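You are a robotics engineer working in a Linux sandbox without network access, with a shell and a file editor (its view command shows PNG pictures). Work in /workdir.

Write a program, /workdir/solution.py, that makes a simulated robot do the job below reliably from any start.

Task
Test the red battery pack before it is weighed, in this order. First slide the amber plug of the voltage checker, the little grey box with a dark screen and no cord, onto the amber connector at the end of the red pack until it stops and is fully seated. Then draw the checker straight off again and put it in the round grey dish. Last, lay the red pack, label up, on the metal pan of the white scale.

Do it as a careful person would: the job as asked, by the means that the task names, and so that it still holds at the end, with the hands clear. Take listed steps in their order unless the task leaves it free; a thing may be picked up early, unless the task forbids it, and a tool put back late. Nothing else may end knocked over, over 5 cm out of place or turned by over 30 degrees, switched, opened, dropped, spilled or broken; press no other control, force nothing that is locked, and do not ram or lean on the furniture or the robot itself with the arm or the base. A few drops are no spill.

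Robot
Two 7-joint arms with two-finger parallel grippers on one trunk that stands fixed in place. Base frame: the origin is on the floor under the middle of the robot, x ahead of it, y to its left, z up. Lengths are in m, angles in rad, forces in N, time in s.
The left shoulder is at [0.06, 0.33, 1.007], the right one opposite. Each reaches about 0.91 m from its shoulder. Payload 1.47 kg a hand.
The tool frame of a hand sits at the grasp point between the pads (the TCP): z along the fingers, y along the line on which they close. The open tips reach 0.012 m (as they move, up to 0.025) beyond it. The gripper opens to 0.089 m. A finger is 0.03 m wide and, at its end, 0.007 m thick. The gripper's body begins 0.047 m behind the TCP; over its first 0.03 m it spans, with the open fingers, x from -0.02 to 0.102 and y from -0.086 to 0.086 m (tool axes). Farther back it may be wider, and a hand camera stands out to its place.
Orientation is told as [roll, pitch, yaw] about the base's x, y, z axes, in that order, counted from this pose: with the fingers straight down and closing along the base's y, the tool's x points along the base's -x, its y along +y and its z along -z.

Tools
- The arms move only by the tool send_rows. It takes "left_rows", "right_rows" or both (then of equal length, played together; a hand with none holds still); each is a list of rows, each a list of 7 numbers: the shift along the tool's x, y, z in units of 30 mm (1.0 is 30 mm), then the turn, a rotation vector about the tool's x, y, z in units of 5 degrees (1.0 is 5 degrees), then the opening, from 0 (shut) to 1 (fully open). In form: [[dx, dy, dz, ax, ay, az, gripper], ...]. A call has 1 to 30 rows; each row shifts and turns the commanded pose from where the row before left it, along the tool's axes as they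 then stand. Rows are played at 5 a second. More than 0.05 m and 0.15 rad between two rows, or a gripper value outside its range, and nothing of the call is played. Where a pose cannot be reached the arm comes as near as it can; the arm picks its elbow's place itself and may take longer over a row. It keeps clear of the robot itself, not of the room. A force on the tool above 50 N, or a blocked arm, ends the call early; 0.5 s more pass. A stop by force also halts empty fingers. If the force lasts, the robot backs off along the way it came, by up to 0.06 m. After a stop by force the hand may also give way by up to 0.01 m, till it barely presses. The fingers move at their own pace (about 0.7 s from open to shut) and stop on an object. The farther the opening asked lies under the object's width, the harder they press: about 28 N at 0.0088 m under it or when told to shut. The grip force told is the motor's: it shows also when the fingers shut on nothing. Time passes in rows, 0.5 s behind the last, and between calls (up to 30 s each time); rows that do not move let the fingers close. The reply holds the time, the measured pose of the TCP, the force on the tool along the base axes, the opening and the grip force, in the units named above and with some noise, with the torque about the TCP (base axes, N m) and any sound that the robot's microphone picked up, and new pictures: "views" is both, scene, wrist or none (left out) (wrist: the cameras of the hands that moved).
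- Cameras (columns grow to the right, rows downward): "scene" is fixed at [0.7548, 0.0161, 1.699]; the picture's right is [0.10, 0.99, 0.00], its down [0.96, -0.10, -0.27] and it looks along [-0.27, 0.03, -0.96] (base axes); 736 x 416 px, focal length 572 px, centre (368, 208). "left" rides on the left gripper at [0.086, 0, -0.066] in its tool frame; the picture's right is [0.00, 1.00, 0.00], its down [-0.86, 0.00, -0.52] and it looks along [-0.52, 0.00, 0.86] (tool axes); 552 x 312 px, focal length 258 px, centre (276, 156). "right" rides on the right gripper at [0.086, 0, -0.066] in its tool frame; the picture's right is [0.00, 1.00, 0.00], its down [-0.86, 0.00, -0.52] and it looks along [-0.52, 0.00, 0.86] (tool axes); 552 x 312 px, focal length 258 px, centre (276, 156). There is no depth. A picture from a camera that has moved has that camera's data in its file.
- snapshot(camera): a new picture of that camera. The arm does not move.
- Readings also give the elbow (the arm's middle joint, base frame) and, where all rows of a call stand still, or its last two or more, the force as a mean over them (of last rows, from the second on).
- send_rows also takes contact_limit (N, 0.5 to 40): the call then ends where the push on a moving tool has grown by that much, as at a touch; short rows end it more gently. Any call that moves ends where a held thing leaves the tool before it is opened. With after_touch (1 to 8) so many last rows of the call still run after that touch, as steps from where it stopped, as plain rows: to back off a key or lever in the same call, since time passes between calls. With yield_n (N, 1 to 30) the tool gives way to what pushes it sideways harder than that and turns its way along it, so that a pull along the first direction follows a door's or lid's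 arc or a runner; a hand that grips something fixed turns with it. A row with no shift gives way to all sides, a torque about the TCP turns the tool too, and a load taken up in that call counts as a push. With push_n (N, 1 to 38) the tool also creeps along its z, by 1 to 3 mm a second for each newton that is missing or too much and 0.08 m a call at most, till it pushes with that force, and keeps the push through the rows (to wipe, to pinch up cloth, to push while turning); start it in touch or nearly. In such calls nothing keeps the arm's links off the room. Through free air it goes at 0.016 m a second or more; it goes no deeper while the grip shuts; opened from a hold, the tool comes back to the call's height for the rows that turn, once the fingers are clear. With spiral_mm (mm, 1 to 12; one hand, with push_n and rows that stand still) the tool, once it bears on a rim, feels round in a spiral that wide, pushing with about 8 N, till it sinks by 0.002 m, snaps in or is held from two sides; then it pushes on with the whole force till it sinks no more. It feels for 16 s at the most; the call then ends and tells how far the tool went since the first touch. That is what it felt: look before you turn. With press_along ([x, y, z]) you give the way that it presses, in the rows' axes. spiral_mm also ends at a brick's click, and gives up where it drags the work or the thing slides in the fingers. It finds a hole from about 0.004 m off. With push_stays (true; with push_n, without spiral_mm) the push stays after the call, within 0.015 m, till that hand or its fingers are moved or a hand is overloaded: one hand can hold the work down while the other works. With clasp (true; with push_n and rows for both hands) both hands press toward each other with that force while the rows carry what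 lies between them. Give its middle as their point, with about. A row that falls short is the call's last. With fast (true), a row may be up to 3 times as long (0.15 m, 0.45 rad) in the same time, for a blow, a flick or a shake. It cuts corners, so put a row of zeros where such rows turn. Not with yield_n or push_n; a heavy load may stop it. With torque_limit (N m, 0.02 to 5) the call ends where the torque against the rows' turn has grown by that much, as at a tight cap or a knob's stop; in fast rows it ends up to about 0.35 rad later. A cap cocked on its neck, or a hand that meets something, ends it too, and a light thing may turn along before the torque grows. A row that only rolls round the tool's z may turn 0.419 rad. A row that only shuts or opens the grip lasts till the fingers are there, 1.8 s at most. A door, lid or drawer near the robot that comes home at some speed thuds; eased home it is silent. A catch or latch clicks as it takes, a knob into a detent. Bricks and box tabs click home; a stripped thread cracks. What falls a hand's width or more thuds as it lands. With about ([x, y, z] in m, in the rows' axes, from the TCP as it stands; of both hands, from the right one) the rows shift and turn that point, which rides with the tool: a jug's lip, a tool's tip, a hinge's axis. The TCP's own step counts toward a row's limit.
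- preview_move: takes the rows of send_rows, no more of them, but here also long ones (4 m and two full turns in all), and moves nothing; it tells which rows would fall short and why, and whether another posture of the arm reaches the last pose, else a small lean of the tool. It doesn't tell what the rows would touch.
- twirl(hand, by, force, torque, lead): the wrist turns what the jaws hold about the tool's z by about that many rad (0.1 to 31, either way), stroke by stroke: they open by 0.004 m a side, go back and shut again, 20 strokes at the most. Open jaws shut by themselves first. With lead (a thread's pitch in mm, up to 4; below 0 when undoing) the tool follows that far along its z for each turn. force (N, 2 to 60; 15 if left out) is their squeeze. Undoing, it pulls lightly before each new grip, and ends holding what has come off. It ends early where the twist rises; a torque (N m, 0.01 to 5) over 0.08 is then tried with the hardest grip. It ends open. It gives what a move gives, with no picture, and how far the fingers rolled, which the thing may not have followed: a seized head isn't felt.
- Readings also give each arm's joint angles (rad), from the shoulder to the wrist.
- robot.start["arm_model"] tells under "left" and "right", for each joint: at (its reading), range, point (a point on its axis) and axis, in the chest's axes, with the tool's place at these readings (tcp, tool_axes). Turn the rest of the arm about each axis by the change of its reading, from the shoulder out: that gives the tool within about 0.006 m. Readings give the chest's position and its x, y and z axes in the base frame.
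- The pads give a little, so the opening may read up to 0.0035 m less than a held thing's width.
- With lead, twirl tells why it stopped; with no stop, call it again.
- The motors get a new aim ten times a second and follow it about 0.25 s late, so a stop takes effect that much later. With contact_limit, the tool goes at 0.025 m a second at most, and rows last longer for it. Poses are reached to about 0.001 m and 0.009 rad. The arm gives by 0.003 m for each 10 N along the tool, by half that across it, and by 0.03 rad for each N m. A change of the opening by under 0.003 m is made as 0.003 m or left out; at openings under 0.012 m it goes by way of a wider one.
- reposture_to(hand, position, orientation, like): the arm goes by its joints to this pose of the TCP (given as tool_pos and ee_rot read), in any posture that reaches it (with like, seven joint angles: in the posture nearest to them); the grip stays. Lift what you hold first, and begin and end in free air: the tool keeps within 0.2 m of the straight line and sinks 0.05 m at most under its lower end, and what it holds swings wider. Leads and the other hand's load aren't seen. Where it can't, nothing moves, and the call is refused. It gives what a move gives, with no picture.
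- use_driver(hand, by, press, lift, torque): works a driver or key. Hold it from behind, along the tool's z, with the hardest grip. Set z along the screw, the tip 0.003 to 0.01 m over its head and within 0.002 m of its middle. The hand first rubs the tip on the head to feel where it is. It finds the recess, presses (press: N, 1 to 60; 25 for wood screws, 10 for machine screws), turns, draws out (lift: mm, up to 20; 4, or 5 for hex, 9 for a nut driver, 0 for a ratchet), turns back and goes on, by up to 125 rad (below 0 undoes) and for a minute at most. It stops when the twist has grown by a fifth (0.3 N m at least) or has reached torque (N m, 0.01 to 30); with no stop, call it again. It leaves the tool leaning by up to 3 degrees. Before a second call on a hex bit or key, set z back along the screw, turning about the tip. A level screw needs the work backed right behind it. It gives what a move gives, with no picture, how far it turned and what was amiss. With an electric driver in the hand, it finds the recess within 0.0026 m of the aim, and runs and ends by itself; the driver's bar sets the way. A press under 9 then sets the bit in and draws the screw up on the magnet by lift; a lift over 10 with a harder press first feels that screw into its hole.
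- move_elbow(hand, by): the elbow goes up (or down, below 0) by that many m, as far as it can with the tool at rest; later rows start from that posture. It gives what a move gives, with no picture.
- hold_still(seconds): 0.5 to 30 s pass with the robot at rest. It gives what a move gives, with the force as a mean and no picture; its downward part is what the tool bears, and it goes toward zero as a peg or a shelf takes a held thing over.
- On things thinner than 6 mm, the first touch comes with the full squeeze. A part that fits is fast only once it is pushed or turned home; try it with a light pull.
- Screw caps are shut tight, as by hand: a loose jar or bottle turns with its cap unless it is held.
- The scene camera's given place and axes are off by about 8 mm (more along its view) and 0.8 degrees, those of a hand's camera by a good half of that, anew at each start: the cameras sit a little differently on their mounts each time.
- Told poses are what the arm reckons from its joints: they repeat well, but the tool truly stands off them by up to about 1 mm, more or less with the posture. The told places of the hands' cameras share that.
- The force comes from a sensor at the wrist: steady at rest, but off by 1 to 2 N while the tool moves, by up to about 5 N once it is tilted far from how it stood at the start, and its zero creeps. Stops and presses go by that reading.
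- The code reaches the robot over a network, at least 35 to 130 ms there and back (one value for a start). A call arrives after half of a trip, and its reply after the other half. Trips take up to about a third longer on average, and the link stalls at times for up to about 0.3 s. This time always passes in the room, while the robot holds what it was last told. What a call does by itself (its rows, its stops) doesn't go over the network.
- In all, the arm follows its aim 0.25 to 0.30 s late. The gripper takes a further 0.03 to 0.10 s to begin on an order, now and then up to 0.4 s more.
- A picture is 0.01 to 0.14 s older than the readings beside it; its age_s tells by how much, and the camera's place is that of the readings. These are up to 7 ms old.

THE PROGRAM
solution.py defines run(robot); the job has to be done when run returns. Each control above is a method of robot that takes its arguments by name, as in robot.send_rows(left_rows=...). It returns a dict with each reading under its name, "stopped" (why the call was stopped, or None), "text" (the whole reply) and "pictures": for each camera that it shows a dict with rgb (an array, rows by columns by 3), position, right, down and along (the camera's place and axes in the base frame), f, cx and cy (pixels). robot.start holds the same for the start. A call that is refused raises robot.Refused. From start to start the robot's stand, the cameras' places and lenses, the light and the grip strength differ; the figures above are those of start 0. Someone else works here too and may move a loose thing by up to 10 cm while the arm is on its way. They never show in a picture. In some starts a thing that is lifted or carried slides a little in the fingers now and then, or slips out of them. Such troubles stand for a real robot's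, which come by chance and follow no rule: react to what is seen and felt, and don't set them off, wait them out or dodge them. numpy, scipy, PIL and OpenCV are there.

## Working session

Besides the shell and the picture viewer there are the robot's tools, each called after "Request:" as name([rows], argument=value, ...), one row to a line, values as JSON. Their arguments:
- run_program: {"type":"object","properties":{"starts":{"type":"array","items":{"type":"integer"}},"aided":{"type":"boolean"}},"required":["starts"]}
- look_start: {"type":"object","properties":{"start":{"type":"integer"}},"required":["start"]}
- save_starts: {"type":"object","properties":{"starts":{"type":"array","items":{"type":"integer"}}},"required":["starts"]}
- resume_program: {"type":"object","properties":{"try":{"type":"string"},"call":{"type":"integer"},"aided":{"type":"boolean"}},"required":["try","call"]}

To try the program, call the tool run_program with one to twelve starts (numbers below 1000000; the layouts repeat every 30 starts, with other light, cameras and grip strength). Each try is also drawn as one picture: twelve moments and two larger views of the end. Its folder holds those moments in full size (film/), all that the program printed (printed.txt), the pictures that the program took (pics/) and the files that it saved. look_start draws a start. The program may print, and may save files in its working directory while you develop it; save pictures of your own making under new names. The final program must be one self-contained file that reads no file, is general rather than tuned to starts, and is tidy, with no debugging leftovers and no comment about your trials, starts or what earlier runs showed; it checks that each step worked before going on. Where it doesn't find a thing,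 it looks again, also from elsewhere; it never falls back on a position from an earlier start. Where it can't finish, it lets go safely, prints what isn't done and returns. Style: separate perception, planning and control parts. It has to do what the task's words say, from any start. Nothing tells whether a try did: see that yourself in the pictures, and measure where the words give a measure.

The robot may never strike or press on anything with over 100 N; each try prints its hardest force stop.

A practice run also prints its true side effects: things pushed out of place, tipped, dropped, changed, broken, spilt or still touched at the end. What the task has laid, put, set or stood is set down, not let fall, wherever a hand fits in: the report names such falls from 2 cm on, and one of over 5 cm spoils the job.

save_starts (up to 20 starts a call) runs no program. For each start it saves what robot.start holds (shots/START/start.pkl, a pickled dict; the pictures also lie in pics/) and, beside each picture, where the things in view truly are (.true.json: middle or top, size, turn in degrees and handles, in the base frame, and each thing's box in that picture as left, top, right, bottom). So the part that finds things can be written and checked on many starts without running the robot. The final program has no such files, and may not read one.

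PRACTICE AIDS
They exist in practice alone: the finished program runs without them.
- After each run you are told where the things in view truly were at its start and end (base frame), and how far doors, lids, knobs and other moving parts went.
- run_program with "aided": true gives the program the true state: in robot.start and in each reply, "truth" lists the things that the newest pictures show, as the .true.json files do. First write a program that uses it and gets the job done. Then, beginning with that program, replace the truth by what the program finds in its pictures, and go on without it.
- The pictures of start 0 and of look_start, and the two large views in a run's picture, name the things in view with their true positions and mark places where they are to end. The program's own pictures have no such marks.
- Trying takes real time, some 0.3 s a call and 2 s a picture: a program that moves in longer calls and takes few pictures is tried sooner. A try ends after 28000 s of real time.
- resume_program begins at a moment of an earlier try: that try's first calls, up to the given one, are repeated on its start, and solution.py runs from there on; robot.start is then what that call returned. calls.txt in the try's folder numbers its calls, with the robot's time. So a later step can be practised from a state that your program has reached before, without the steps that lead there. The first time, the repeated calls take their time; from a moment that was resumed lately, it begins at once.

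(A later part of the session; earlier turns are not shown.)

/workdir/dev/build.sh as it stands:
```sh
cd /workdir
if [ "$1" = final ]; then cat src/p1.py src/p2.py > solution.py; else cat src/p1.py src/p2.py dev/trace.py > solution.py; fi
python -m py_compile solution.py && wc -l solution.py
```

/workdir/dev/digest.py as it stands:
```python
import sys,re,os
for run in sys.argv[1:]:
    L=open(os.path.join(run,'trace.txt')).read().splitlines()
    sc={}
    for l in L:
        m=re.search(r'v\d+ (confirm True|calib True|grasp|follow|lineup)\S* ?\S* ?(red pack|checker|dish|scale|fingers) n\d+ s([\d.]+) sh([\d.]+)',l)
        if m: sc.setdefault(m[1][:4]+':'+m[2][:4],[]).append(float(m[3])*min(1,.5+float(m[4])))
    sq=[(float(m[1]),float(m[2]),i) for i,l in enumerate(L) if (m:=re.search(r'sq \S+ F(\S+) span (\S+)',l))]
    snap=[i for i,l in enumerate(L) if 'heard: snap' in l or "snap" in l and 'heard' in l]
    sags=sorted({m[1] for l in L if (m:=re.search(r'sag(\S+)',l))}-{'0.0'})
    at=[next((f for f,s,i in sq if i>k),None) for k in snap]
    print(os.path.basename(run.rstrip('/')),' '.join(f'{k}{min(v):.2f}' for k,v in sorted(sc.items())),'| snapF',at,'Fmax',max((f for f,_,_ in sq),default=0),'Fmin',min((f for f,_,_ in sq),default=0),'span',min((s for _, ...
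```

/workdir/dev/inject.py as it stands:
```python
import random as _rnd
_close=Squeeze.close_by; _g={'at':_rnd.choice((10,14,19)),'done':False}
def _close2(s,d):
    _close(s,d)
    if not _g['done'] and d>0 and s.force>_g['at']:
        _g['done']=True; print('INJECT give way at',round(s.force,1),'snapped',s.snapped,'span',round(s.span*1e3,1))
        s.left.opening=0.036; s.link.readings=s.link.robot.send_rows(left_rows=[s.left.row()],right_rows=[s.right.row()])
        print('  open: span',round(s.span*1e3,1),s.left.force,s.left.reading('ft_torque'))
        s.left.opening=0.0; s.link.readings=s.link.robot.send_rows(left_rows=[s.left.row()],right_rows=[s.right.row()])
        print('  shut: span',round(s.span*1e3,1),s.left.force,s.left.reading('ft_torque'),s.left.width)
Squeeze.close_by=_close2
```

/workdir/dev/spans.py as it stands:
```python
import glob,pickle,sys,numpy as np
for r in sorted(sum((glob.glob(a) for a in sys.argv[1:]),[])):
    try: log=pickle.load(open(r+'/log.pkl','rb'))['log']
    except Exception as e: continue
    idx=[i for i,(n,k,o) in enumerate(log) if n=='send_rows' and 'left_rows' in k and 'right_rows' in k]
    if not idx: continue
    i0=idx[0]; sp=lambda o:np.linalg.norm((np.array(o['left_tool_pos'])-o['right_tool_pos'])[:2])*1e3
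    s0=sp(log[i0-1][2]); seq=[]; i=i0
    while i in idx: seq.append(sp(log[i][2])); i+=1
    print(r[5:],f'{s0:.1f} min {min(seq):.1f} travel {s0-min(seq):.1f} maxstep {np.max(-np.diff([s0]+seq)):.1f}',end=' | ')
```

```bash
cd /workdir && rm dev/inject.py; python dev/digest.py runs/034*; python dev/spans.py 'runs/034*'; echo; grep -A48 "INJECT give" runs/034_start56/trace.txt | cut -c1-170; for r in 57 58 59; do grep "scale n\|lineup" runs/034_start$r/trace.txt | cut -c1-170; done
```

```text
034_start56 cali:fing0.98 conf:chec0.63 conf:dish0.67 conf:red 0.51 conf:scal0.75 foll:chec0.58 foll:red 0.67 gras:chec0.71 gras:red 0.66 line:red 0.71 | snapF [17.7] Fmax 19.6 Fmin -35.3 span 58.2 ['0.0'] sags ['2.6', '4.4'] false 1
034_start57 cali:fing0.96 conf:chec0.54 conf:dish0.62 conf:red 0.78 conf:scal0.78 foll:chec0.23 foll:red 0.67 gras:chec0.51 gras:red 0.73 line:red 0.56 | snapF [17.5] Fmax 21.7 Fmin -7.4 span 66.4 ['0.0', '0.27'] sags [] false 1
034_start58 cali:fing0.95 conf:chec0.68 conf:dish0.67 conf:red 0.73 conf:scal0.84 foll:chec0.33 foll:red 0.72 gras:chec0.73 gras:red 0.74 line:red 0.66 | snapF [16.5] Fmax 21.9 Fmin -4.4 span 76.7 ['0.0', '0.286'] sags ['2.3', '4.6'] false 1
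034_start59 cali:fing1.00 conf:chec0.70 conf:dish0.69 conf:red 0.68 conf:scal0.65 foll:chec0.27 foll:red 0.60 gras:chec0.70 gras:red 0.61 line:red 0.69 | snapF [16.7] Fmax 21.8 Fmin -8.4 span 75.5 ['0.0', '0.255'] sags [] false 1
034_start56 91.0 min 58.2 travel 32.8 maxstep 30.3 | 034_start57 93.2 min 62.5 travel 30.7 maxstep 27.8 | 034_start58 94.8 min 73.2 travel 21.6 maxstep 17.2 | 034_start59 95.2 min 74.3 travel 20.9 maxstep 17.5 | 
 119.6 PRINT INJECT give way at 19.6 snapped True span 88.5
 120.6 PRINT   open: span 58.2 [-0.6  2.9 -0.4] [-0.24 -0.09 -0.04]
 121.6 PRINT   shut: span 58.4 [-0.5  3.   0.2] [-0.22 -0.13 -0.02] 0.034
 121.6     glow 0.0
 122.7       sq -1.3 F1.8 span 58.5 [-0.2  1.6  0.1] [-0.3 -1.4  0. ]
 122.7 # 106 draw_off
 123.6       sq -1.5 F-1.5 span 58.4 [-0.8 -1.8  0.1] [ 0.4  2.  -0.3]
 124.4       sq -1.5 F-3.8 span 58.2 [ 0.  -4.1  0. ] [-0.2  4.2 -0.1]
 125.2       sq -1.5 F-5.6 span 58.3 [ 0.1 -5.8  0.1] [-0.3  6.   0. ]
 126.1       sq -1.5 F-7.3 span 58.3 [ 0.5 -7.5 -0.1] [-0.7  7.7  0. ]
 126.9       sq -1.5 F-8.9 span 58.6 [ 0.7 -9.3  0.1] [-0.7  9.2  1.5]
 127.7       sq -1.5 F-10.5 span 58.6 [  0.8 -10.7   0. ] [-1.  11.   0.1]
 128.5       sq -1.5 F-12.2 span 58.7 [ -0.6 -12.4   0.1] [ 0.5 12.8  0.1]
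 129.4       sq -1.5 F-13.7 span 58.9 [  0.3 -13.8   0.4] [-0.5 14.2  0.8]
 130.2       sq -1.5 F-15.4 span 59.0 [  0.8 -15.6  -1.3] [-0.8 15.9  0.4]
 131.0       sq -1.5 F-16.5 span 59.1 [  0.9 -16.7  -1. ] [-1.1 17.   0.3]
 131.9       sq -1.5 F-18.5 span 59.3 [  0.8 -18.7  -1.5] [-1.  19.   0.5]
 132.7       sq -1.5 F-19.6 span 59.3 [ -0.1 -19.8  -1.1] [ 0.  20.2 -0.3]
 133.5       sq -1.5 F-21.9 span 59.6 [  0.5 -22.1  -1.9] [-0.8 22.4  0.4]
 134.3       sq -1.5 F-23.3 span 59.7 [  0.1 -23.3  -1.7] [-0.3 23.9 -0.1]
 135.2       sq -1.5 F-24.9 span 59.8 [ -0.2 -25.   -1.2] [-0.2 25.5 -0.2]
 136.0       sq -1.5 F-26.5 span 59.8 [ -0.2 -26.6  -1. ] [-0.1 27.1 -0.2]
 136.8   # 123 send_rows stopped:  heard: pop
 136.8       sq -1.5 F-27.2 span 60.1 [  0.6 -27.4  -1.3] [-0.7 27.7  0.2]
 137.7       sq -1.5 F-29.1 span 60.0 [  0.3 -29.3  -1.5] [-0.6 29.5  0.4]
 138.5       sq -1.5 F-30.5 span 60.1 [ -0.1 -30.7  -0.8] [-0.1 31.  -0.4]
 139.3       sq -1.5 F-32.7 span 60.3 [ -0.2 -32.8  -1.3] [ 0.  33.3  0.3]
 140.2       sq -1.5 F-34.2 span 60.4 [  0.1 -34.3  -1.5] [-0.3 34.7  0.2]
 141.0       sq -1.5 F-35.3 span 60.5 [ -0.3 -35.4  -1.7] [-0.1 35.9  0.5]
 141.0 PRINT Setback: the plug did not come off
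 141.0 # 128 clear_hands
 141.8       sq 3.0 F-32.3 span 60.7 [  0.4 -32.5  -1.4] [-0.5 32.8  0.4]
 142.7       sq 3.0 F-28.8 span 60.7 [ -0.3 -29.1  -1.2] [-0.1 29.3  0.1]
 143.5       sq 3.0 F-25.6 span 61.0 [  0.  -25.8  -0.9] [-0.4 26.  -0.4]
 144.3       sq 3.0 F-22.0 span 60.8 [ -0.1 -22.2  -1.2] [-0.2 22.5 -0.3]
 145.2       sq 3.0 F-18.6 span 60.8 [ -0.1 -18.8  -0.8] [ 0.1 19.1 -0.2]
 146.0       sq 3.0 F-16.0 span 60.5 [ -0.1 -16.2  -1. ] [-0.1 16.5 -0.1]
 146.8       sq 3.0 F-13.0 span 60.4 [  0.4 -13.2  -1.1] [-0.7 13.4  0.1]
 147.7       sq 3.0 F-9.3 span 60.7 [ 0.  -9.5 -1.6] [-0.2  9.8  0.5]
 148.5       sq 3.0 F-6.3 span 60.5 [-0.7 -6.5 -1.6] [0.1 6.9 0.4]
 149.3       sq 2.5 F-3.4 span 60.4 [ 0.2 -3.6 -2. ] [-0.7  3.8  0.6]
 150.2       sq 1.3 F-2.1 span 60.3 [-0.1 -2.3 -1.2] [-0.3  2.6 -0.3]
 151.0       sq 0.8 F-2.1 span 60.2 [-0.1 -2.2 -1.1] [0.2 2.8 0.4]
 158.5 # 146 survey
 167.1     glimpse {'red pack': array([ 0.6087, -0.0465]), 'checker': array([0.6071, 0.0349]), 'dish': array([0.5923, 0.2002]), 'scale': array([ 0.6591, -0.2685])}
 167.1 # 151 locate scale [ 0.6591 -0.2685  0.7486]
 172.9     v33 confirm True scale n11 s0.81 sh1.00 (662.1 -260.8 748.6 h-0.2 p0.0 r-0.0) d (-0.0 0.0 0.0 h0.0 p0.0 r-0.0) err [-1.9 -0.7 -1.4] tilt0 yaw-90.0
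 172.9 # 154 locate red pack [ 0.6087 -0.0465  0.7486]
 175.9     v34 confirm True red pack n42 s0.83 sh1.00 (609.8 -35.4 748.7 h90.5 p0.0 r-0.0) d (-0.0 0.0 -0.1 h0.0 p0.0 r-0.0) err [-1.2 -0.9 -1.3] tilt90 yaw-180.0
  13.2     v1 confirm True scale n11 s0.78 sh1.00 (663.6 -260.4 749.0 h-0.2 p-0.0 r-0.0) d (0.0 -0.3 0.0 h-0.1 p-0.0 r-0.0) err [-0.4 -0.3 -1. ] tilt0 yaw-90.0
 100.3     v27 lineup red pack n3 s0.57 sh0.54 (609.3 -51.6 749.1 h90.4 p-0.0 r0.4) d (1.2 0.3 0.0 h-0.0 p0.0 r-0.0) err [-0.7 -1.1 -0.9] tilt90 yaw-180.0
 101.4     v29 lineup red pack n3 s0.63 sh0.50 (609.2 -51.8 749.1 h90.4 p0.0 r0.4) d (3.8 0.1 -0.0 h-0.0 p0.0 r-0.0) err [-0.8 -1.3 -0.9] tilt90 yaw-180.0
 102.9     v31 lineup red pack n3 s0.63 sh0.49 (609.3 -52.0 749.1 h90.3 p0.0 r0.4) d (-0.2 -0.1 -0.0 h-0.0 p0.0 r-0.0) err [-0.7 -1.5 -0.9] tilt90 yaw-180.0
 140.1     v33 confirm True scale n11 s0.83 sh1.00 (663.6 -260.3 749.1 h-0.2 p-0.0 r-0.0) d (-0.1 0.0 0.0 h0.0 p-0.0 r-0.0) err [-0.4 -0.3 -0.9] tilt0 yaw-90.0
 178.7     v44 lineup red pack n3 s0.56 sh0.52 (610.4 -47.5 749.0 h90.2 p-0.0 r-0.0) d (0.6 -0.1 0.0 h-0.0 p-0.0 r-0.0) err [ 0.4 -1.  -1. ] tilt90 yaw-180.0
 179.8     v46 lineup red pack n3 s0.62 sh0.46 (610.0 -48.7 749.0 h90.2 p-0.0 r-0.0) d (2.8 0.5 0.0 h0.0 p0.0 r0.0) err [-0.1 -2.2 -1. ] tilt90 yaw-180.0
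 181.3     v48 lineup red pack n3 s0.66 sh0.47 (610.1 -48.5 749.0 h90.2 p-0.0 r0.0) d (4.1 -0.1 -0.0 h0.0 p0.0 r0.0) err [ 0. -2. -1.] tilt90 yaw-180.0
 242.7     v68 confirm True scale n1 s0.78 sh0.90 (664.0 -258.3 749.1 h0.6 p-0.0 r0.0) d (0.4 2.0 0.0 h0.8 p-0.0 r0.0) err [ 0.   1.4 -0.9] tilt0 yaw-90.0
 253.6     v69 confirm True scale n11 s0.81 sh1.00 (663.7 -260.1 749.1 h-0.1 p-0.0 r-0.0) d (-0.1 0.2 0.0 h0.1 p-0.0 r-0.0) err [-0.3 -0.1 -0.9] tilt0 yaw-90.0
  13.1     v1 confirm True scale n11 s0.87 sh1.00 (663.4 -259.3 749.9 h-0.0 p-0.0 r-0.0) d (-0.0 0.0 -0.0 h0.0 p-0.0 r-0.0) err [-0.6  0.7 -0.1] tilt0 yaw-90.0
 103.8     v27 lineup red pack n3 s0.72 sh0.58 (609.8 -50.2 749.9 h89.7 p-0.0 r-0.1) d (-5.2 0.5 0.0 h-0.1 p-0.0 r-0.0) err [-0.2 -0.7 -0.1] tilt90 yaw180.0
 104.9     v29 lineup red pack n3 s0.70 sh0.53 (609.8 -50.0 749.9 h89.7 p-0.0 r-0.1) d (4.2 -0.1 -0.0 h-0.0 p0.0 r0.0) err [-0.1 -0.5 -0.1] tilt90 yaw180.0
 106.5     v31 lineup red pack n3 s0.66 sh0.55 (609.5 -50.7 749.9 h89.7 p-0.0 r-0.1) d (-0.7 0.4 -0.0 h-0.0 p0.0 r-0.0) err [-0.5 -1.2 -0.1] tilt90 yaw180.0
 143.2     v33 confirm True scale n11 s0.89 sh1.00 (663.2 -260.0 749.9 h-0.2 p-0.0 r0.0) d (0.0 0.0 -0.0 h-0.0 p-0.0 r0.0) err [-0.8  0.1 -0.1] tilt0 yaw-90.0
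 183.8     v44 lineup red pack n3 s0.66 sh0.56 (609.3 -49.9 749.9 h89.5 p-0.0 r-0.1) d (2.1 0.6 -0.0 h-0.1 p0.0 r-0.0) err [-0.6 -0.4 -0.1] tilt90 yaw179.0
 184.9     v46 lineup red pack n3 s0.76 sh0.51 (609.3 -49.8 749.9 h89.4 p-0.0 r-0.1) d (0.1 0.0 -0.0 h-0.1 p0.0 r-0.0) err [-0.6 -0.3 -0.1] tilt90 yaw179.0
 186.5     v48 lineup red pack n3 s0.77 sh0.53 (609.5 -50.8 749.9 h89.3 p-0.0 r-0.1) d (2.9 -0.2 -0.0 h-0.1 p0.0 r-0.0) err [-0.5 -1.3 -0.1] tilt90 yaw179.0
 252.4     v69 confirm True scale n1 s0.84 sh0.88 (664.4 -259.7 749.9 h-0.3 p-0.0 r0.0) d (1.2 0.3 0.0 h-0.1 p-0.0 r0.0) err [ 0.4  0.4 -0.1] tilt0 yaw-90.0
 263.2     v70 confirm True scale n11 s0.90 sh1.00 (663.3 -259.6 749.9 h-0.1 p-0.0 r-0.0) d (0.0 -0.0 -0.0 h-0.0 p-0.0 r-0.0) err [-0.7  0.4 -0.1] tilt0 yaw-90.0
  13.2     v1 confirm True scale n11 s0.66 sh1.00 (664.6 -259.8 749.1 h-0.1 p-0.0 r0.0) d (0.0 -0.3 0.0 h-0.2 p-0.0 r0.0) err [ 0.6  0.3 -0.9] tilt0 yaw-90.0
 102.7     v27 lineup red pack n3 s0.76 sh0.71 (611.8 -51.7 750.1 h89.3 p-0.0 r-0.1) d (1.4 -0.8 0.0 h0.0 p0.0 r0.0) err [ 0.9 -2.2  0.1] tilt90 yaw180.0
 103.8     v29 lineup red pack n3 s0.74 sh0.66 (611.5 -51.5 750.1 h89.4 p-0.0 r-0.1) d (-3.8 0.3 0.0 h0.0 p0.0 r-0.0) err [ 0.6 -2.   0.1] tilt90 yaw180.0
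 105.4     v31 lineup red pack n3 s0.78 sh0.62 (611.8 -51.3 750.1 h89.4 p-0.0 r-0.1) d (-3.9 -0.3 0.0 h0.0 p-0.0 r-0.0) err [ 0.9 -1.8  0.1] tilt90 yaw180.0
 143.2     v33 confirm True scale n11 s0.66 sh1.00 (664.3 -259.9 750.1 h-0.2 p-0.0 r0.0) d (-0.1 -0.5 -0.0 h-0.2 p-0.0 r0.0) err [0.3 0.2 0.1] tilt0 yaw-90.0
 182.5     v44 lineup red pack n3 s0.69 sh0.71 (611.0 -51.9 750.1 h89.1 p0.0 r0.1) d (1.1 -0.5 0.0 h-0.0 p0.0 r-0.0) err [ 1.1 -3.4  0.1] tilt90 yaw179.0
 183.6     v46 lineup red pack n3 s0.79 sh0.62 (610.8 -51.5 750.1 h89.0 p0.0 r0.1) d (-3.6 0.3 0.0 h-0.1 p-0.0 r-0.0) err [ 0.9 -3.   0.1] tilt90 yaw179.0
 185.2     v48 lineup red pack n3 s0.80 sh0.68 (610.8 -51.0 750.1 h89.0 p0.0 r0.1) d (4.5 0.0 -0.0 h0.0 p-0.0 r-0.0) err [ 0.9 -2.5  0.1] tilt90 yaw179.0
 246.8     v69 confirm True scale n1 s0.69 sh0.89 (664.3 -259.4 750.1 h0.1 p-0.0 r-0.0) d (-0.0 0.5 0.0 h0.3 p-0.0 r-0.0) err [0.3 0.6 0.1] tilt0 yaw-90.0
 257.8     v70 confirm True scale n11 s0.65 sh1.00 (664.6 -260.0 750.1 h-0.3 p-0.0 r-0.0) d (0.2 -0.1 -0.0 h-0.0 p-0.0 r-0.0) err [0.6 0.1 0.1] tilt0 yaw-90.0
```

```bash
cd /workdir && grep "confirm True red" runs/034_start56/trace.txt | cut -c1-170; ls dev/inject.py 2>&1; sh dev/build.sh
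```

```text
  17.4     v2 confirm True red pack n41 s0.94 sh1.00 (716.0 -50.6 748.5 h180.0 p-0.0 r-0.0) d (0.0 -0.0 0.0 h0.0 p-0.0 r-0.0) err [-0.5 -0.6 -1.5] tilt90 yaw-90.0
  58.8     v13 confirm True red pack n41 s0.77 sh0.49 (684.4 -121.1 748.6 h176.2 p-0.0 r-0.0) d (0.3 0.3 0.0 h-0.2 p-0.0 r-0.0) err [-1.1 -0.7 -1.4] tilt90 yaw-94.0
  61.5     v14 confirm True red pack n1 s0.93 sh1.00 (684.1 -120.3 748.6 h176.2 p-0.0 r-0.0) d (0.4 -0.8 0.0 h0.1 p-0.0 r-0.0) err [-1.4  0.1 -1.4] tilt90 yaw-94.0
  66.9     v15 confirm True red pack n1 s0.86 sh1.00 (684.6 -120.2 748.6 h176.3 p-0.0 r-0.0) d (-0.4 -0.1 0.0 h0.0 p-0.0 r-0.0) err [-0.9  0.1 -1.4] tilt90 yaw-94.0
  84.9     v21 confirm True red pack n1 s0.94 sh1.00 (610.2 -49.1 748.6 h90.5 p-0.0 r-0.0) d (0.8 0.3 0.0 h0.4 p-0.0 r-0.0) err [-0.8  1.4 -1.4] tilt90 yaw-180.0
  90.3     v22 confirm True red pack n1 s0.51 sh1.00 (610.5 -48.0 748.6 h90.7 p0.0 r-0.0) d (1.1 -0.3 0.0 h0.2 p0.0 r-0.0) err [-0.6  2.5 -1.4] tilt90 yaw-180.0
 175.9     v34 confirm True red pack n42 s0.83 sh1.00 (609.8 -35.4 748.7 h90.5 p0.0 r-0.0) d (-0.0 0.0 -0.1 h0.0 p0.0 r-0.0) err [-1.2 -0.9 -1.3] tilt90 yaw-180.0
 230.0     v49 confirm True red pack n1 s0.91 sh1.00 (613.3 -35.5 748.6 h92.8 p-0.0 r-0.0) d (-0.2 -3.4 0.0 h2.2 p-0.0 r-0.0) err [ 0.   1.  -1.4] tilt90 yaw-177.0
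 235.2     v50 confirm True red pack n1 s0.68 sh1.00 (613.5 -35.6 748.6 h93.3 p-0.0 r0.0) d (-0.1 -0.2 0.0 h0.6 p-0.0 r0.0) err [ 0.2  0.9 -1.4] tilt90 yaw-177.0
 260.0     v55 confirm True red pack n41 s0.83 sh1.00 (622.6 -102.1 748.6 h92.7 p0.0 r-0.0) d (-0.0 0.0 -0.0 h0.1 p0.0 r-0.0) err [-0.7 -0.6 -1.4] tilt90 yaw-177.0
 273.4     v58 confirm True red pack n1 s0.91 sh1.00 (623.3 -100.5 748.6 h92.8 p-0.0 r-0.0) d (1.6 -0.8 0.0 h0.0 p-0.0 r-0.0) err [ 0.   1.  -1.4] tilt90 yaw-177.0
 278.6     v59 confirm True red pack n1 s0.69 sh1.00 (623.3 -101.1 748.6 h93.1 p-0.0 r-0.0) d (-0.6 -0.0 0.0 h0.4 p-0.0 r-0.0) err [ 0.   0.4 -1.4] tilt90 yaw-177.0
 302.9     v69 confirm True red pack n42 s0.95 sh1.00 (662.4 -267.2 778.5 h92.6 p-0.2 r-1.5) d (-0.1 -0.1 0.1 h0.0 p0.2 r-0.4) err [-0.8  0.3 -1.5] tilt90 yaw-178.0
ls: cannot access 'dev/inject.py': No such file or directory
1332 solution.py
```

Request:
run_program(starts=[60,61,62,63,64,65,66,67,68,69,70,71], aided=true)

```text
start 60: the program ran to its end; ended at 189 s after 181 calls; force stops 0; side effects: none; picture: runs/035_start60/film.png
truly, at the start (base frame, m): red battery pack middle [0.711, 0.0, 0.76], turned -90.0 degrees; voltage checker middle [0.621, 0.17, 0.756], turned -90.0 degrees; grey parts dish middle [0.59, 0.27, 0.76], turned -90.0 degrees; scale pan top [0.664, -0.21, 0.78], turned -90.0 degrees; scale power button middle [0.572, -0.165, 0.772], slid to -0.0 (shut 0.0, open 0.002); tare button middle [0.572, -0.255, 0.772], slid to -0.0 (shut 0.0, open 0.002); bench scale middle [0.64, -0.21, 0.761], turned -90.0 degrees; scale pan middle [0.664, -0.21, 0.778], slid to 0.0001 (shut -0.001, open 0.004)
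truly, at the end (base frame, m): red battery pack middle [0.661, -0.211, 0.791], turned 179.0 degrees; voltage checker middle [0.591, 0.269, 0.758], turned 179.0 degrees; grey parts dish middle [0.59, 0.27, 0.76], turned -90.0 degrees; scale pan top [0.664, -0.21, 0.78], turned -90.0 degrees; tare button middle [0.572, -0.255, 0.772], slid to -0.0 (shut 0.0, open 0.002); scale power button middle [0.572, -0.165, 0.772], slid to -0.0 (shut 0.0, open 0.002); bench scale middle [0.64, -0.21, 0.761], turned -90.0 degrees; scale pan middle [0.664, -0.21, 0.778], slid to 0.0003 (shut -0.001, open 0.004)
truly, parts that move: scale power button slides from 0 (shut) to 2 (open) mm: -0 at the start, -0 to -0 on the way, -0 at the end; tare button slides from 0 (shut) to 2 (open) mm: -0 at the start, -0 to -0 on the way, -0 at the end; scale pan slides from -1 (shut) to 4 (open) mm: 0.1 at the start, 0.1 to 0.4 on the way, 0.3 at the end; pliers handle turns from 0 (shut) to 35 (open) degrees: -0 at the start, -0 to -0 on the way, -0 at the end
Done: the pack is tested and on the pan, and the checker is in the dish.

start 61: the program ran to its end; ended at 186 s after 171 calls; force stops 0; side effects: none; picture: runs/035_start61/film.png
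truly, at the start (base frame, m): red battery pack middle [0.711, -0.1, 0.76], turned -90.0 degrees; voltage checker middle [0.621, 0.07, 0.756], turned -90.0 degrees; grey parts dish middle [0.59, 0.17, 0.76], turned -90.0 degrees; scale pan top [0.664, -0.31, 0.78], turned -90.0 degrees; scale power button middle [0.572, -0.265, 0.772], slid to -0.0 (shut 0.0, open 0.002); tare button middle [0.572, -0.355, 0.772], slid to -0.0 (shut 0.0, open 0.002); bench scale middle [0.64, -0.31, 0.761], turned -90.0 degrees; scale pan middle [0.664, -0.31, 0.778], slid to 0.0001 (shut -0.001, open 0.004)
truly, at the end (base frame, m): red battery pack middle [0.663, -0.311, 0.791], turned -180.0 degrees; voltage checker middle [0.59, 0.169, 0.758], turned -179.0 degrees; grey parts dish middle [0.59, 0.17, 0.76], turned -90.0 degrees; scale pan top [0.664, -0.31, 0.78], turned -90.0 degrees; tare button middle [0.572, -0.355, 0.772], slid to -0.0 (shut 0.0, open 0.002); scale power button middle [0.572, -0.265, 0.772], slid to -0.0 (shut 0.0, open 0.002); bench scale middle [0.64, -0.31, 0.761], turned -90.0 degrees; scale pan middle [0.664, -0.31, 0.778], slid to 0.0003 (shut -0.001, open 0.004)
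truly, parts that move: scale power button slides from 0 (shut) to 2 (open) mm: -0 at the start, -0 to -0 on the way, -0 at the end; tare button slides from 0 (shut) to 2 (open) mm: -0 at the start, -0 to -0 on the way, -0 at the end; scale pan slides from -1 (shut) to 4 (open) mm: 0.1 at the start, 0.1 to 0.4 on the way, 0.3 at the end; motor bell turns from 0 (shut) to 360 (open) degrees: 0 at the start, 0 to 0 on the way, 0 at the end; motor bell turns from 0 (shut) to 360 (open) degrees: 0 at the start, 0 to 0 on the way, 0 at the end; motor bell turns from 0 (shut) to 360 (open) degrees: 0 at the start, 0 to 0 on the way, 0 at the end; pliers handle turns from 0 (shut) to 35 (open) degrees: -0 at the start, -0 to -0 on the way, -0 at the end
Done: the pack is tested and on the pan, and the checker is in the dish.

start 62: the program ran to its end; ended at 185 s after 178 calls; force stops 0; side effects: none; picture: runs/035_start62/film.png
truly, at the start (base frame, m): red battery pack middle [0.711, -0.05, 0.76], turned -90.0 degrees; voltage checker middle [0.621, 0.12, 0.756], turned -90.0 degrees; grey parts dish middle [0.59, 0.22, 0.76], turned -90.0 degrees; scale pan top [0.664, -0.26, 0.78], turned -90.0 degrees; scale power button middle [0.572, -0.215, 0.772], slid to -0.0 (shut 0.0, open 0.002); tare button middle [0.572, -0.305, 0.772], slid to -0.0 (shut 0.0, open 0.002); bench scale middle [0.64, -0.26, 0.761], turned -90.0 degrees; scale pan middle [0.664, -0.26, 0.778], slid to 0.0001 (shut -0.001, open 0.004)
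truly, at the end (base frame, m): red battery pack middle [0.664, -0.264, 0.791], turned -179.0 degrees; voltage checker middle [0.591, 0.218, 0.758], turned -180.0 degrees; grey parts dish middle [0.59, 0.22, 0.76], turned -90.0 degrees; scale pan top [0.664, -0.26, 0.78], turned -90.0 degrees; tare button middle [0.572, -0.305, 0.772], slid to -0.0 (shut 0.0, open 0.002); scale power button middle [0.572, -0.215, 0.772], slid to -0.0 (shut 0.0, open 0.002); bench scale middle [0.64, -0.26, 0.761], turned -90.0 degrees; scale pan middle [0.664, -0.26, 0.778], slid to 0.0003 (shut -0.001, open 0.004); roll stick middle [0.645, 0.752, 0.816], turned to -0.0 degrees (shut -25.0, open 25.0)
truly, parts that move: scale power button slides from 0 (shut) to 2 (open) mm: -0 at the start, -0 to -0 on the way, -0 at the end; tare button slides from 0 (shut) to 2 (open) mm: -0 at the start, -0 to -0 on the way, -0 at the end; scale pan slides from -1 (shut) to 4 (open) mm: 0.1 at the start, 0.1 to 0.4 on the way, 0.3 at the end; roll stick turns from -25 (shut) to 25 (open) degrees: -0 at the start, -0 to -0 on the way, -0 at the end; motor bell turns from 0 (shut) to 360 (open) degrees: 0 at the start, 0 to 0 on the way, 0 at the end; pliers handle turns from 0 (shut) to 35 (open) degrees: -0 at the start, -0 to -0 on the way, -0 at the end
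Done: the pack is tested and on the pan, and the checker is in the dish.

start 63: the program ran to its end; ended at 192 s after 186 calls; force stops 0; side effects: none; picture: runs/035_start63/film.png
truly, at the start (base frame, m): red battery pack middle [0.711, 0.0, 0.76], turned -90.0 degrees; voltage checker middle [0.621, 0.17, 0.756], turned -90.0 degrees; grey parts dish middle [0.59, 0.27, 0.76], turned -90.0 degrees; scale pan top [0.664, -0.21, 0.78], turned -90.0 degrees; scale power button middle [0.572, -0.165, 0.772], slid to -0.0 (shut 0.0, open 0.002); tare button middle [0.572, -0.255, 0.772], slid to -0.0 (shut 0.0, open 0.002); bench scale middle [0.64, -0.21, 0.761], turned -90.0 degrees; scale pan middle [0.664, -0.21, 0.778], slid to 0.0001 (shut -0.001, open 0.004)
truly, at the end (base frame, m): red battery pack middle [0.664, -0.212, 0.791], turned -179.0 degrees; voltage checker middle [0.591, 0.267, 0.758], turned -179.0 degrees; grey parts dish middle [0.591, 0.27, 0.76], turned -90.0 degrees; scale pan top [0.664, -0.21, 0.78], turned -90.0 degrees; tare button middle [0.572, -0.255, 0.772], slid to -0.0 (shut 0.0, open 0.002); scale power button middle [0.572, -0.165, 0.772], slid to -0.0 (shut 0.0, open 0.002); bench scale middle [0.64, -0.21, 0.761], turned -90.0 degrees; scale pan middle [0.664, -0.21, 0.778], slid to 0.0003 (shut -0.001, open 0.004)
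truly, parts that move: scale power button slides from 0 (shut) to 2 (open) mm: -0 at the start, -0 to -0 on the way, -0 at the end; tare button slides from 0 (shut) to 2 (open) mm: -0 at the start, -0 to -0 on the way, -0 at the end; scale pan slides from -1 (shut) to 4 (open) mm: 0.1 at the start, 0.1 to 0.5 on the way, 0.3 at the end; motor bell turns from 0 (shut) to 360 (open) degrees: 0 at the start, 0 to 0 on the way, 0 at the end; motor bell turns from 0 (shut) to 360 (open) degrees: 0 at the start, 0 to 0 on the way, 0 at the end; motor bell turns from 0 (shut) to 360 (open) degrees: 0 at the start, 0 to 0 on the way, 0 at the end; pliers handle turns from 0 (shut) to 35 (open) degrees: -0 at the start, -0 to -0 on the way, -0 at the end
Done: the pack is tested and on the pan, and the checker is in the dish.

start 64: the program ran to its end; ended at 187 s after 169 calls; force stops 0; side effects: none; picture: runs/035_start64/film.png
truly, at the start (base frame, m): red battery pack middle [0.711, -0.1, 0.76], turned -90.0 degrees; voltage checker middle [0.621, 0.07, 0.756], turned -90.0 degrees; grey parts dish middle [0.59, 0.17, 0.76], turned -90.0 degrees; scale pan top [0.664, -0.31, 0.78], turned -90.0 degrees; scale power button middle [0.572, -0.265, 0.772], slid to -0.0 (shut 0.0, open 0.002); tare button middle [0.572, -0.355, 0.772], slid to -0.0 (shut 0.0, open 0.002); bench scale middle [0.64, -0.31, 0.761], turned -90.0 degrees; scale pan middle [0.664, -0.31, 0.778], slid to 0.0001 (shut -0.001, open 0.004)
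truly, at the end (base frame, m): red battery pack middle [0.665, -0.313, 0.791], turned -180.0 degrees; voltage checker middle [0.59, 0.169, 0.758], turned 180.0 degrees; grey parts dish middle [0.591, 0.17, 0.76], turned -90.0 degrees; scale pan top [0.664, -0.31, 0.78], turned -90.0 degrees; tare button middle [0.572, -0.355, 0.772], slid to -0.0 (shut 0.0, open 0.002); scale power button middle [0.572, -0.265, 0.772], slid to -0.0 (shut 0.0, open 0.002); bench scale middle [0.64, -0.31, 0.761], turned -90.0 degrees; scale pan middle [0.664, -0.31, 0.778], slid to 0.0003 (shut -0.001, open 0.004)
truly, parts that move: scale power button slides from 0 (shut) to 2 (open) mm: -0 at the start, -0 to -0 on the way, -0 at the end; tare button slides from 0 (shut) to 2 (open) mm: -0 at the start, -0 to -0 on the way, -0 at the end; scale pan slides from -1 (shut) to 4 (open) mm: 0.1 at the start, 0.1 to 0.4 on the way, 0.3 at the end; motor bell turns from 0 (shut) to 360 (open) degrees: 0 at the start, 0 to 0 on the way, 0 at the end; pliers handle turns from 0 (shut) to 35 (open) degrees: -0 at the start, -0 to -0 on the way, -0 at the end
Done: the pack is tested and on the pan, and the checker is in the dish.

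start 65: the program ran to its end; ended at 193 s after 174 calls; force stops 0; side effects: none; picture: runs/035_start65/film.png
truly, at the start (base frame, m): red battery pack middle [0.711, -0.05, 0.76], turned -90.0 degrees; voltage checker middle [0.621, 0.12, 0.756], turned -90.0 degrees; grey parts dish middle [0.59, 0.22, 0.76], turned -90.0 degrees; scale pan top [0.664, -0.26, 0.78], turned -90.0 degrees; scale power button middle [0.572, -0.215, 0.772], slid to -0.0 (shut 0.0, open 0.002); tare button middle [0.572, -0.305, 0.772], slid to -0.0 (shut 0.0, open 0.002); bench scale middle [0.64, -0.26, 0.761], turned -90.0 degrees; scale pan middle [0.664, -0.26, 0.778], slid to 0.0001 (shut -0.001, open 0.004)
truly, at the end (base frame, m): red battery pack middle [0.665, -0.26, 0.791], turned -180.0 degrees; voltage checker middle [0.591, 0.218, 0.758], turned -180.0 degrees; grey parts dish middle [0.59, 0.22, 0.76], turned -90.0 degrees; scale pan top [0.664, -0.26, 0.78], turned -90.0 degrees; tare button middle [0.572, -0.305, 0.772], slid to -0.0 (shut 0.0, open 0.002); scale power button middle [0.572, -0.215, 0.772], slid to -0.0 (shut 0.0, open 0.002); bench scale middle [0.64, -0.26, 0.761], turned -90.0 degrees; scale pan middle [0.664, -0.26, 0.778], slid to 0.0003 (shut -0.001, open 0.004)
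truly, parts that move: scale power button slides from 0 (shut) to 2 (open) mm: -0 at the start, -0 to -0 on the way, -0 at the end; tare button slides from 0 (shut) to 2 (open) mm: -0 at the start, -0 to -0 on the way, -0 at the end; scale pan slides from -1 (shut) to 4 (open) mm: 0.1 at the start, 0.1 to 0.3 on the way, 0.3 at the end; pliers handle turns from 0 (shut) to 35 (open) degrees: -0 at the start, -0 to -0 on the way, -0 at the end
Done: the pack is tested and on the pan, and the checker is in the dish.

start 66: the program ran to its end; ended at 197 s after 184 calls; force stops 0; side effects: none; picture: runs/035_start66/film.png
truly, at the start (base frame, m): red battery pack middle [0.711, 0.0, 0.76], turned -90.0 degrees; voltage checker middle [0.621, 0.17, 0.756], turned -90.0 degrees; grey parts dish middle [0.59, 0.27, 0.76], turned -90.0 degrees; scale pan top [0.664, -0.21, 0.78], turned -90.0 degrees; scale power button middle [0.572, -0.165, 0.772], slid to -0.0 (shut 0.0, open 0.002); tare button middle [0.572, -0.255, 0.772], slid to -0.0 (shut 0.0, open 0.002); bench scale middle [0.64, -0.21, 0.761], turned -90.0 degrees; scale pan middle [0.664, -0.21, 0.778], slid to 0.0001 (shut -0.001, open 0.004)
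truly, at the end (base frame, m): red battery pack middle [0.663, -0.21, 0.791], turned -180.0 degrees; voltage checker middle [0.59, 0.269, 0.758], turned 179.0 degrees; grey parts dish middle [0.59, 0.27, 0.76], turned -90.0 degrees; scale pan top [0.664, -0.21, 0.78], turned -90.0 degrees; tare button middle [0.572, -0.255, 0.772], slid to -0.0 (shut 0.0, open 0.002); scale power button middle [0.572, -0.165, 0.772], slid to -0.0 (shut 0.0, open 0.002); bench scale middle [0.64, -0.21, 0.761], turned -90.0 degrees; scale pan middle [0.664, -0.21, 0.778], slid to 0.0003 (shut -0.001, open 0.004)
truly, parts that move: scale power button slides from 0 (shut) to 2 (open) mm: -0 at the start, -0 to -0 on the way, -0 at the end; tare button slides from 0 (shut) to 2 (open) mm: -0 at the start, -0 to -0 on the way, -0 at the end; scale pan slides from -1 (shut) to 4 (open) mm: 0.1 at the start, 0.1 to 0.5 on the way, 0.3 at the end; pliers handle turns from 0 (shut) to 35 (open) degrees: -0 at the start, -0 to -0 on the way, -0 at the end
Done: the pack is tested and on the pan, and the checker is in the dish.

start 67: the program ran to its end; ended at 180 s after 173 calls; force stops 0; side effects: none; picture: runs/035_start67/film.png
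truly, at the start (base frame, m): red battery pack middle [0.711, -0.1, 0.76], turned -90.0 degrees; voltage checker middle [0.621, 0.07, 0.756], turned -90.0 degrees; grey parts dish middle [0.59, 0.17, 0.76], turned -90.0 degrees; scale pan top [0.664, -0.31, 0.78], turned -90.0 degrees; scale power button middle [0.572, -0.265, 0.772], slid to -0.0 (shut 0.0, open 0.002); tare button middle [0.572, -0.355, 0.772], slid to -0.0 (shut 0.0, open 0.002); bench scale middle [0.64, -0.31, 0.761], turned -90.0 degrees; scale pan middle [0.664, -0.31, 0.778], slid to 0.0001 (shut -0.001, open 0.004); red propeller nut middle [0.936, -0.22, 0.947], turned -90.0 degrees
truly, at the end (base frame, m): red battery pack middle [0.666, -0.31, 0.791], turned 179.0 degrees; voltage checker middle [0.591, 0.167, 0.758], turned 180.0 degrees; grey parts dish middle [0.59, 0.17, 0.76], turned -90.0 degrees; scale pan top [0.664, -0.31, 0.78], turned -90.0 degrees; tare button middle [0.572, -0.355, 0.772], slid to -0.0 (shut 0.0, open 0.002); scale power button middle [0.572, -0.265, 0.772], slid to -0.0 (shut 0.0, open 0.002); bench scale middle [0.64, -0.31, 0.761], turned -90.0 degrees; scale pan middle [0.664, -0.31, 0.778], slid to 0.0003 (shut -0.001, open 0.004)
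truly, parts that move: scale power button slides from 0 (shut) to 2 (open) mm: -0 at the start, -0 to -0 on the way, -0 at the end; tare button slides from 0 (shut) to 2 (open) mm: -0 at the start, -0 to -0 on the way, -0 at the end; scale pan slides from -1 (shut) to 4 (open) mm: 0.1 at the start, 0.1 to 0.4 on the way, 0.3 at the end; motor bell turns from 0 (shut) to 360 (open) degrees: 0 at the start, 0 to 0 on the way, 0 at the end; motor bell turns from 0 (shut) to 360 (open) degrees: 0 at the start, 0 to 0 on the way, 0 at the end; motor bell turns from 0 (shut) to 360 (open) degrees: 0 at the start, 0 to 0 on the way, 0 at the end; pliers handle turns from 0 (shut) to 35 (open) degrees: -0 at the start, -0 to -0 on the way, -0 at the end
Done: the pack is tested and on the pan, and the checker is in the dish.

start 68: the program ran to its end; ended at 194 s after 178 calls; force stops 0; side effects: none; picture: runs/035_start68/film.png
truly, at the start (base frame, m): red battery pack middle [0.711, -0.05, 0.76], turned -90.0 degrees; voltage checker middle [0.621, 0.12, 0.756], turned -90.0 degrees; grey parts dish middle [0.59, 0.22, 0.76], turned -90.0 degrees; scale pan top [0.664, -0.26, 0.78], turned -90.0 degrees; scale power button middle [0.572, -0.215, 0.772], slid to -0.0 (shut 0.0, open 0.002); tare button middle [0.572, -0.305, 0.772], slid to -0.0 (shut 0.0, open 0.002); bench scale middle [0.64, -0.26, 0.761], turned -90.0 degrees; scale pan middle [0.664, -0.26, 0.778], slid to 0.0001 (shut -0.001, open 0.004)
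truly, at the end (base frame, m): red battery pack middle [0.663, -0.262, 0.791], turned -180.0 degrees; voltage checker middle [0.589, 0.219, 0.758], turned -179.0 degrees; grey parts dish middle [0.59, 0.22, 0.76], turned -90.0 degrees; scale pan top [0.664, -0.26, 0.78], turned -90.0 degrees; tare button middle [0.572, -0.305, 0.772], slid to -0.0 (shut 0.0, open 0.002); scale power button middle [0.572, -0.215, 0.772], slid to -0.0 (shut 0.0, open 0.002); bench scale middle [0.64, -0.26, 0.761], turned -90.0 degrees; scale pan middle [0.664, -0.26, 0.778], slid to 0.0003 (shut -0.001, open 0.004)
truly, parts that move: scale power button slides from 0 (shut) to 2 (open) mm: -0 at the start, -0 to -0 on the way, -0 at the end; tare button slides from 0 (shut) to 2 (open) mm: -0 at the start, -0 to -0 on the way, -0 at the end; scale pan slides from -1 (shut) to 4 (open) mm: 0.1 at the start, 0.1 to 0.4 on the way, 0.3 at the end; motor bell turns from 0 (shut) to 360 (open) degrees: 0 at the start, 0 to 0 on the way, 0 at the end; pliers handle turns from 0 (shut) to 35 (open) degrees: -0 at the start, -0 to -0 on the way, -0 at the end
Done: the pack is tested and on the pan, and the checker is in the dish.

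start 69: the program ran to its end; ended at 181 s after 172 calls; force stops 0; side effects: none; picture: runs/035_start69/film.png
truly, at the start (base frame, m): red battery pack middle [0.711, -0.1, 0.76], turned -90.0 degrees; voltage checker middle [0.621, 0.07, 0.756], turned -90.0 degrees; grey parts dish middle [0.59, 0.17, 0.76], turned -90.0 degrees; scale pan top [0.664, -0.31, 0.78], turned -90.0 degrees; scale power button middle [0.572, -0.265, 0.772], slid to -0.0 (shut 0.0, open 0.002); tare button middle [0.572, -0.355, 0.772], slid to -0.0 (shut 0.0, open 0.002); bench scale middle [0.64, -0.31, 0.761], turned -90.0 degrees; scale pan middle [0.664, -0.31, 0.778], slid to 0.0001 (shut -0.001, open 0.004)
truly, at the end (base frame, m): red battery pack middle [0.664, -0.311, 0.791], turned -180.0 degrees; voltage checker middle [0.591, 0.169, 0.758], turned 180.0 degrees; grey parts dish middle [0.591, 0.17, 0.76], turned -90.0 degrees; scale pan top [0.664, -0.31, 0.78], turned -90.0 degrees; tare button middle [0.572, -0.355, 0.772], slid to -0.0 (shut 0.0, open 0.002); scale power button middle [0.572, -0.265, 0.772], slid to -0.0 (shut 0.0, open 0.002); bench scale middle [0.64, -0.31, 0.761], turned -90.0 degrees; scale pan middle [0.664, -0.31, 0.778], slid to 0.0003 (shut -0.001, open 0.004)
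truly, parts that move: scale power button slides from 0 (shut) to 2 (open) mm: -0 at the start, -0 to -0 on the way, -0 at the end; tare button slides from 0 (shut) to 2 (open) mm: -0 at the start, -0 to -0 on the way, -0 at the end; scale pan slides from -1 (shut) to 4 (open) mm: 0.1 at the start, 0.1 to 0.5 on the way, 0.3 at the end; motor bell turns from 0 (shut) to 360 (open) degrees: 0 at the start, 0 to 0 on the way, 0 at the end; motor bell turns from 0 (shut) to 360 (open) degrees: 0 at the start, 0 to 0 on the way, 0 at the end; motor bell turns from 0 (shut) to 360 (open) degrees: 0 at the start, 0 to 0 on the way, 0 at the end; pliers handle turns from 0 (shut) to 35 (open) degrees: -0 at the start, -0 to -0 on the way, -0 at the end
Done: the pack is tested and on the pan, and the checker is in the dish.

start 70: the program ran to its end; ended at 192 s after 183 calls; force stops 0; side effects: none; picture: runs/035_start70/film.png
truly, at the start (base frame, m): red battery pack middle [0.711, -0.05, 0.76], turned -90.0 degrees; voltage checker middle [0.621, 0.12, 0.756], turned -90.0 degrees; grey parts dish middle [0.59, 0.22, 0.76], turned -90.0 degrees; scale pan top [0.664, -0.26, 0.78], turned -90.0 degrees; scale power button middle [0.572, -0.215, 0.772], slid to -0.0 (shut 0.0, open 0.002); tare button middle [0.572, -0.305, 0.772], slid to -0.0 (shut 0.0, open 0.002); scale pan middle [0.664, -0.26, 0.778], slid to 0.0001 (shut -0.001, open 0.004); bench scale middle [0.64, -0.26, 0.761], turned -90.0 degrees; five-wire signal lead middle [0.907, -0.206, 0.757], turned -90.0 degrees; four-wire signal lead middle [0.957, -0.269, 0.758], turned -90.0 degrees; spare radio receiver middle [0.92, -0.144, 0.763], turned -63.0 degrees
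truly, at the end (base frame, m): red battery pack middle [0.663, -0.261, 0.791], turned -180.0 degrees; voltage checker middle [0.591, 0.219, 0.758], turned 180.0 degrees; grey parts dish middle [0.591, 0.22, 0.76], turned -90.0 degrees; scale pan top [0.664, -0.26, 0.78], turned -90.0 degrees; tare button middle [0.572, -0.305, 0.772], slid to -0.0 (shut 0.0, open 0.002); scale power button middle [0.572, -0.215, 0.772], slid to -0.0 (shut 0.0, open 0.002); bench scale middle [0.64, -0.26, 0.761], turned -90.0 degrees; scale pan middle [0.664, -0.26, 0.778], slid to 0.0003 (shut -0.001, open 0.004)
truly, parts that move: scale power button slides from 0 (shut) to 2 (open) mm: -0 at the start, -0 to -0 on the way, -0 at the end; tare button slides from 0 (shut) to 2 (open) mm: -0 at the start, -0 to -0 on the way, -0 at the end; scale pan slides from -1 (shut) to 4 (open) mm: 0.1 at the start, 0.1 to 0.5 on the way, 0.3 at the end; pliers handle turns from 0 (shut) to 35 (open) degrees: -0 at the start, -0 to -0 on the way, -0 at the end
Done: the pack is tested and on the pan, and the checker is in the dish.

start 71: the program ran to its end; ended at 183 s after 168 calls; force stops 0; side effects: none; picture: runs/035_start71/film.png
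truly, at the start (base frame, m): red battery pack middle [0.711, -0.1, 0.76], turned -90.0 degrees; voltage checker middle [0.621, 0.07, 0.756], turned -90.0 degrees; grey parts dish middle [0.59, 0.17, 0.76], turned -90.0 degrees; scale pan top [0.664, -0.31, 0.78], turned -90.0 degrees; scale power button middle [0.572, -0.265, 0.772], slid to -0.0 (shut 0.0, open 0.002); tare button middle [0.572, -0.355, 0.772], slid to -0.0 (shut 0.0, open 0.002); bench scale middle [0.64, -0.31, 0.761], turned -90.0 degrees; scale pan middle [0.664, -0.31, 0.778], slid to 0.0001 (shut -0.001, open 0.004)
truly, at the end (base frame, m): red battery pack middle [0.664, -0.313, 0.791], turned -179.0 degrees; voltage checker middle [0.59, 0.169, 0.758], turned 180.0 degrees; grey parts dish middle [0.59, 0.17, 0.76], turned -90.0 degrees; scale pan top [0.664, -0.31, 0.78], turned -90.0 degrees; tare button middle [0.572, -0.355, 0.772], slid to -0.0 (shut 0.0, open 0.002); scale power button middle [0.572, -0.265, 0.772], slid to -0.0 (shut 0.0, open 0.002); bench scale middle [0.64, -0.31, 0.761], turned -90.0 degrees; scale pan middle [0.664, -0.31, 0.778], slid to 0.0003 (shut -0.001, open 0.004); roll stick middle [0.645, 0.702, 0.816], turned to -0.0 degrees (shut -25.0, open 25.0)
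truly, parts that move: scale power button slides from 0 (shut) to 2 (open) mm: -0 at the start, -0 to -0 on the way, -0 at the end; tare button slides from 0 (shut) to 2 (open) mm: -0 at the start, -0 to -0 on the way, -0 at the end; scale pan slides from -1 (shut) to 4 (open) mm: 0.1 at the start, 0.1 to 0.4 on the way, 0.3 at the end; roll stick turns from -25 (shut) to 25 (open) degrees: -0 at the start, -0 to -0 on the way, -0 at the end; motor bell turns from 0 (shut) to 360 (open) degrees: 0 at the start, 0 to 0 on the way, 0 at the end; pliers handle turns from 0 (shut) to 35 (open) degrees: -0 at the start, -0 to -0 on the way, -0 at the end
Done: the pack is tested and on the pan, and the checker is in the dish.
```

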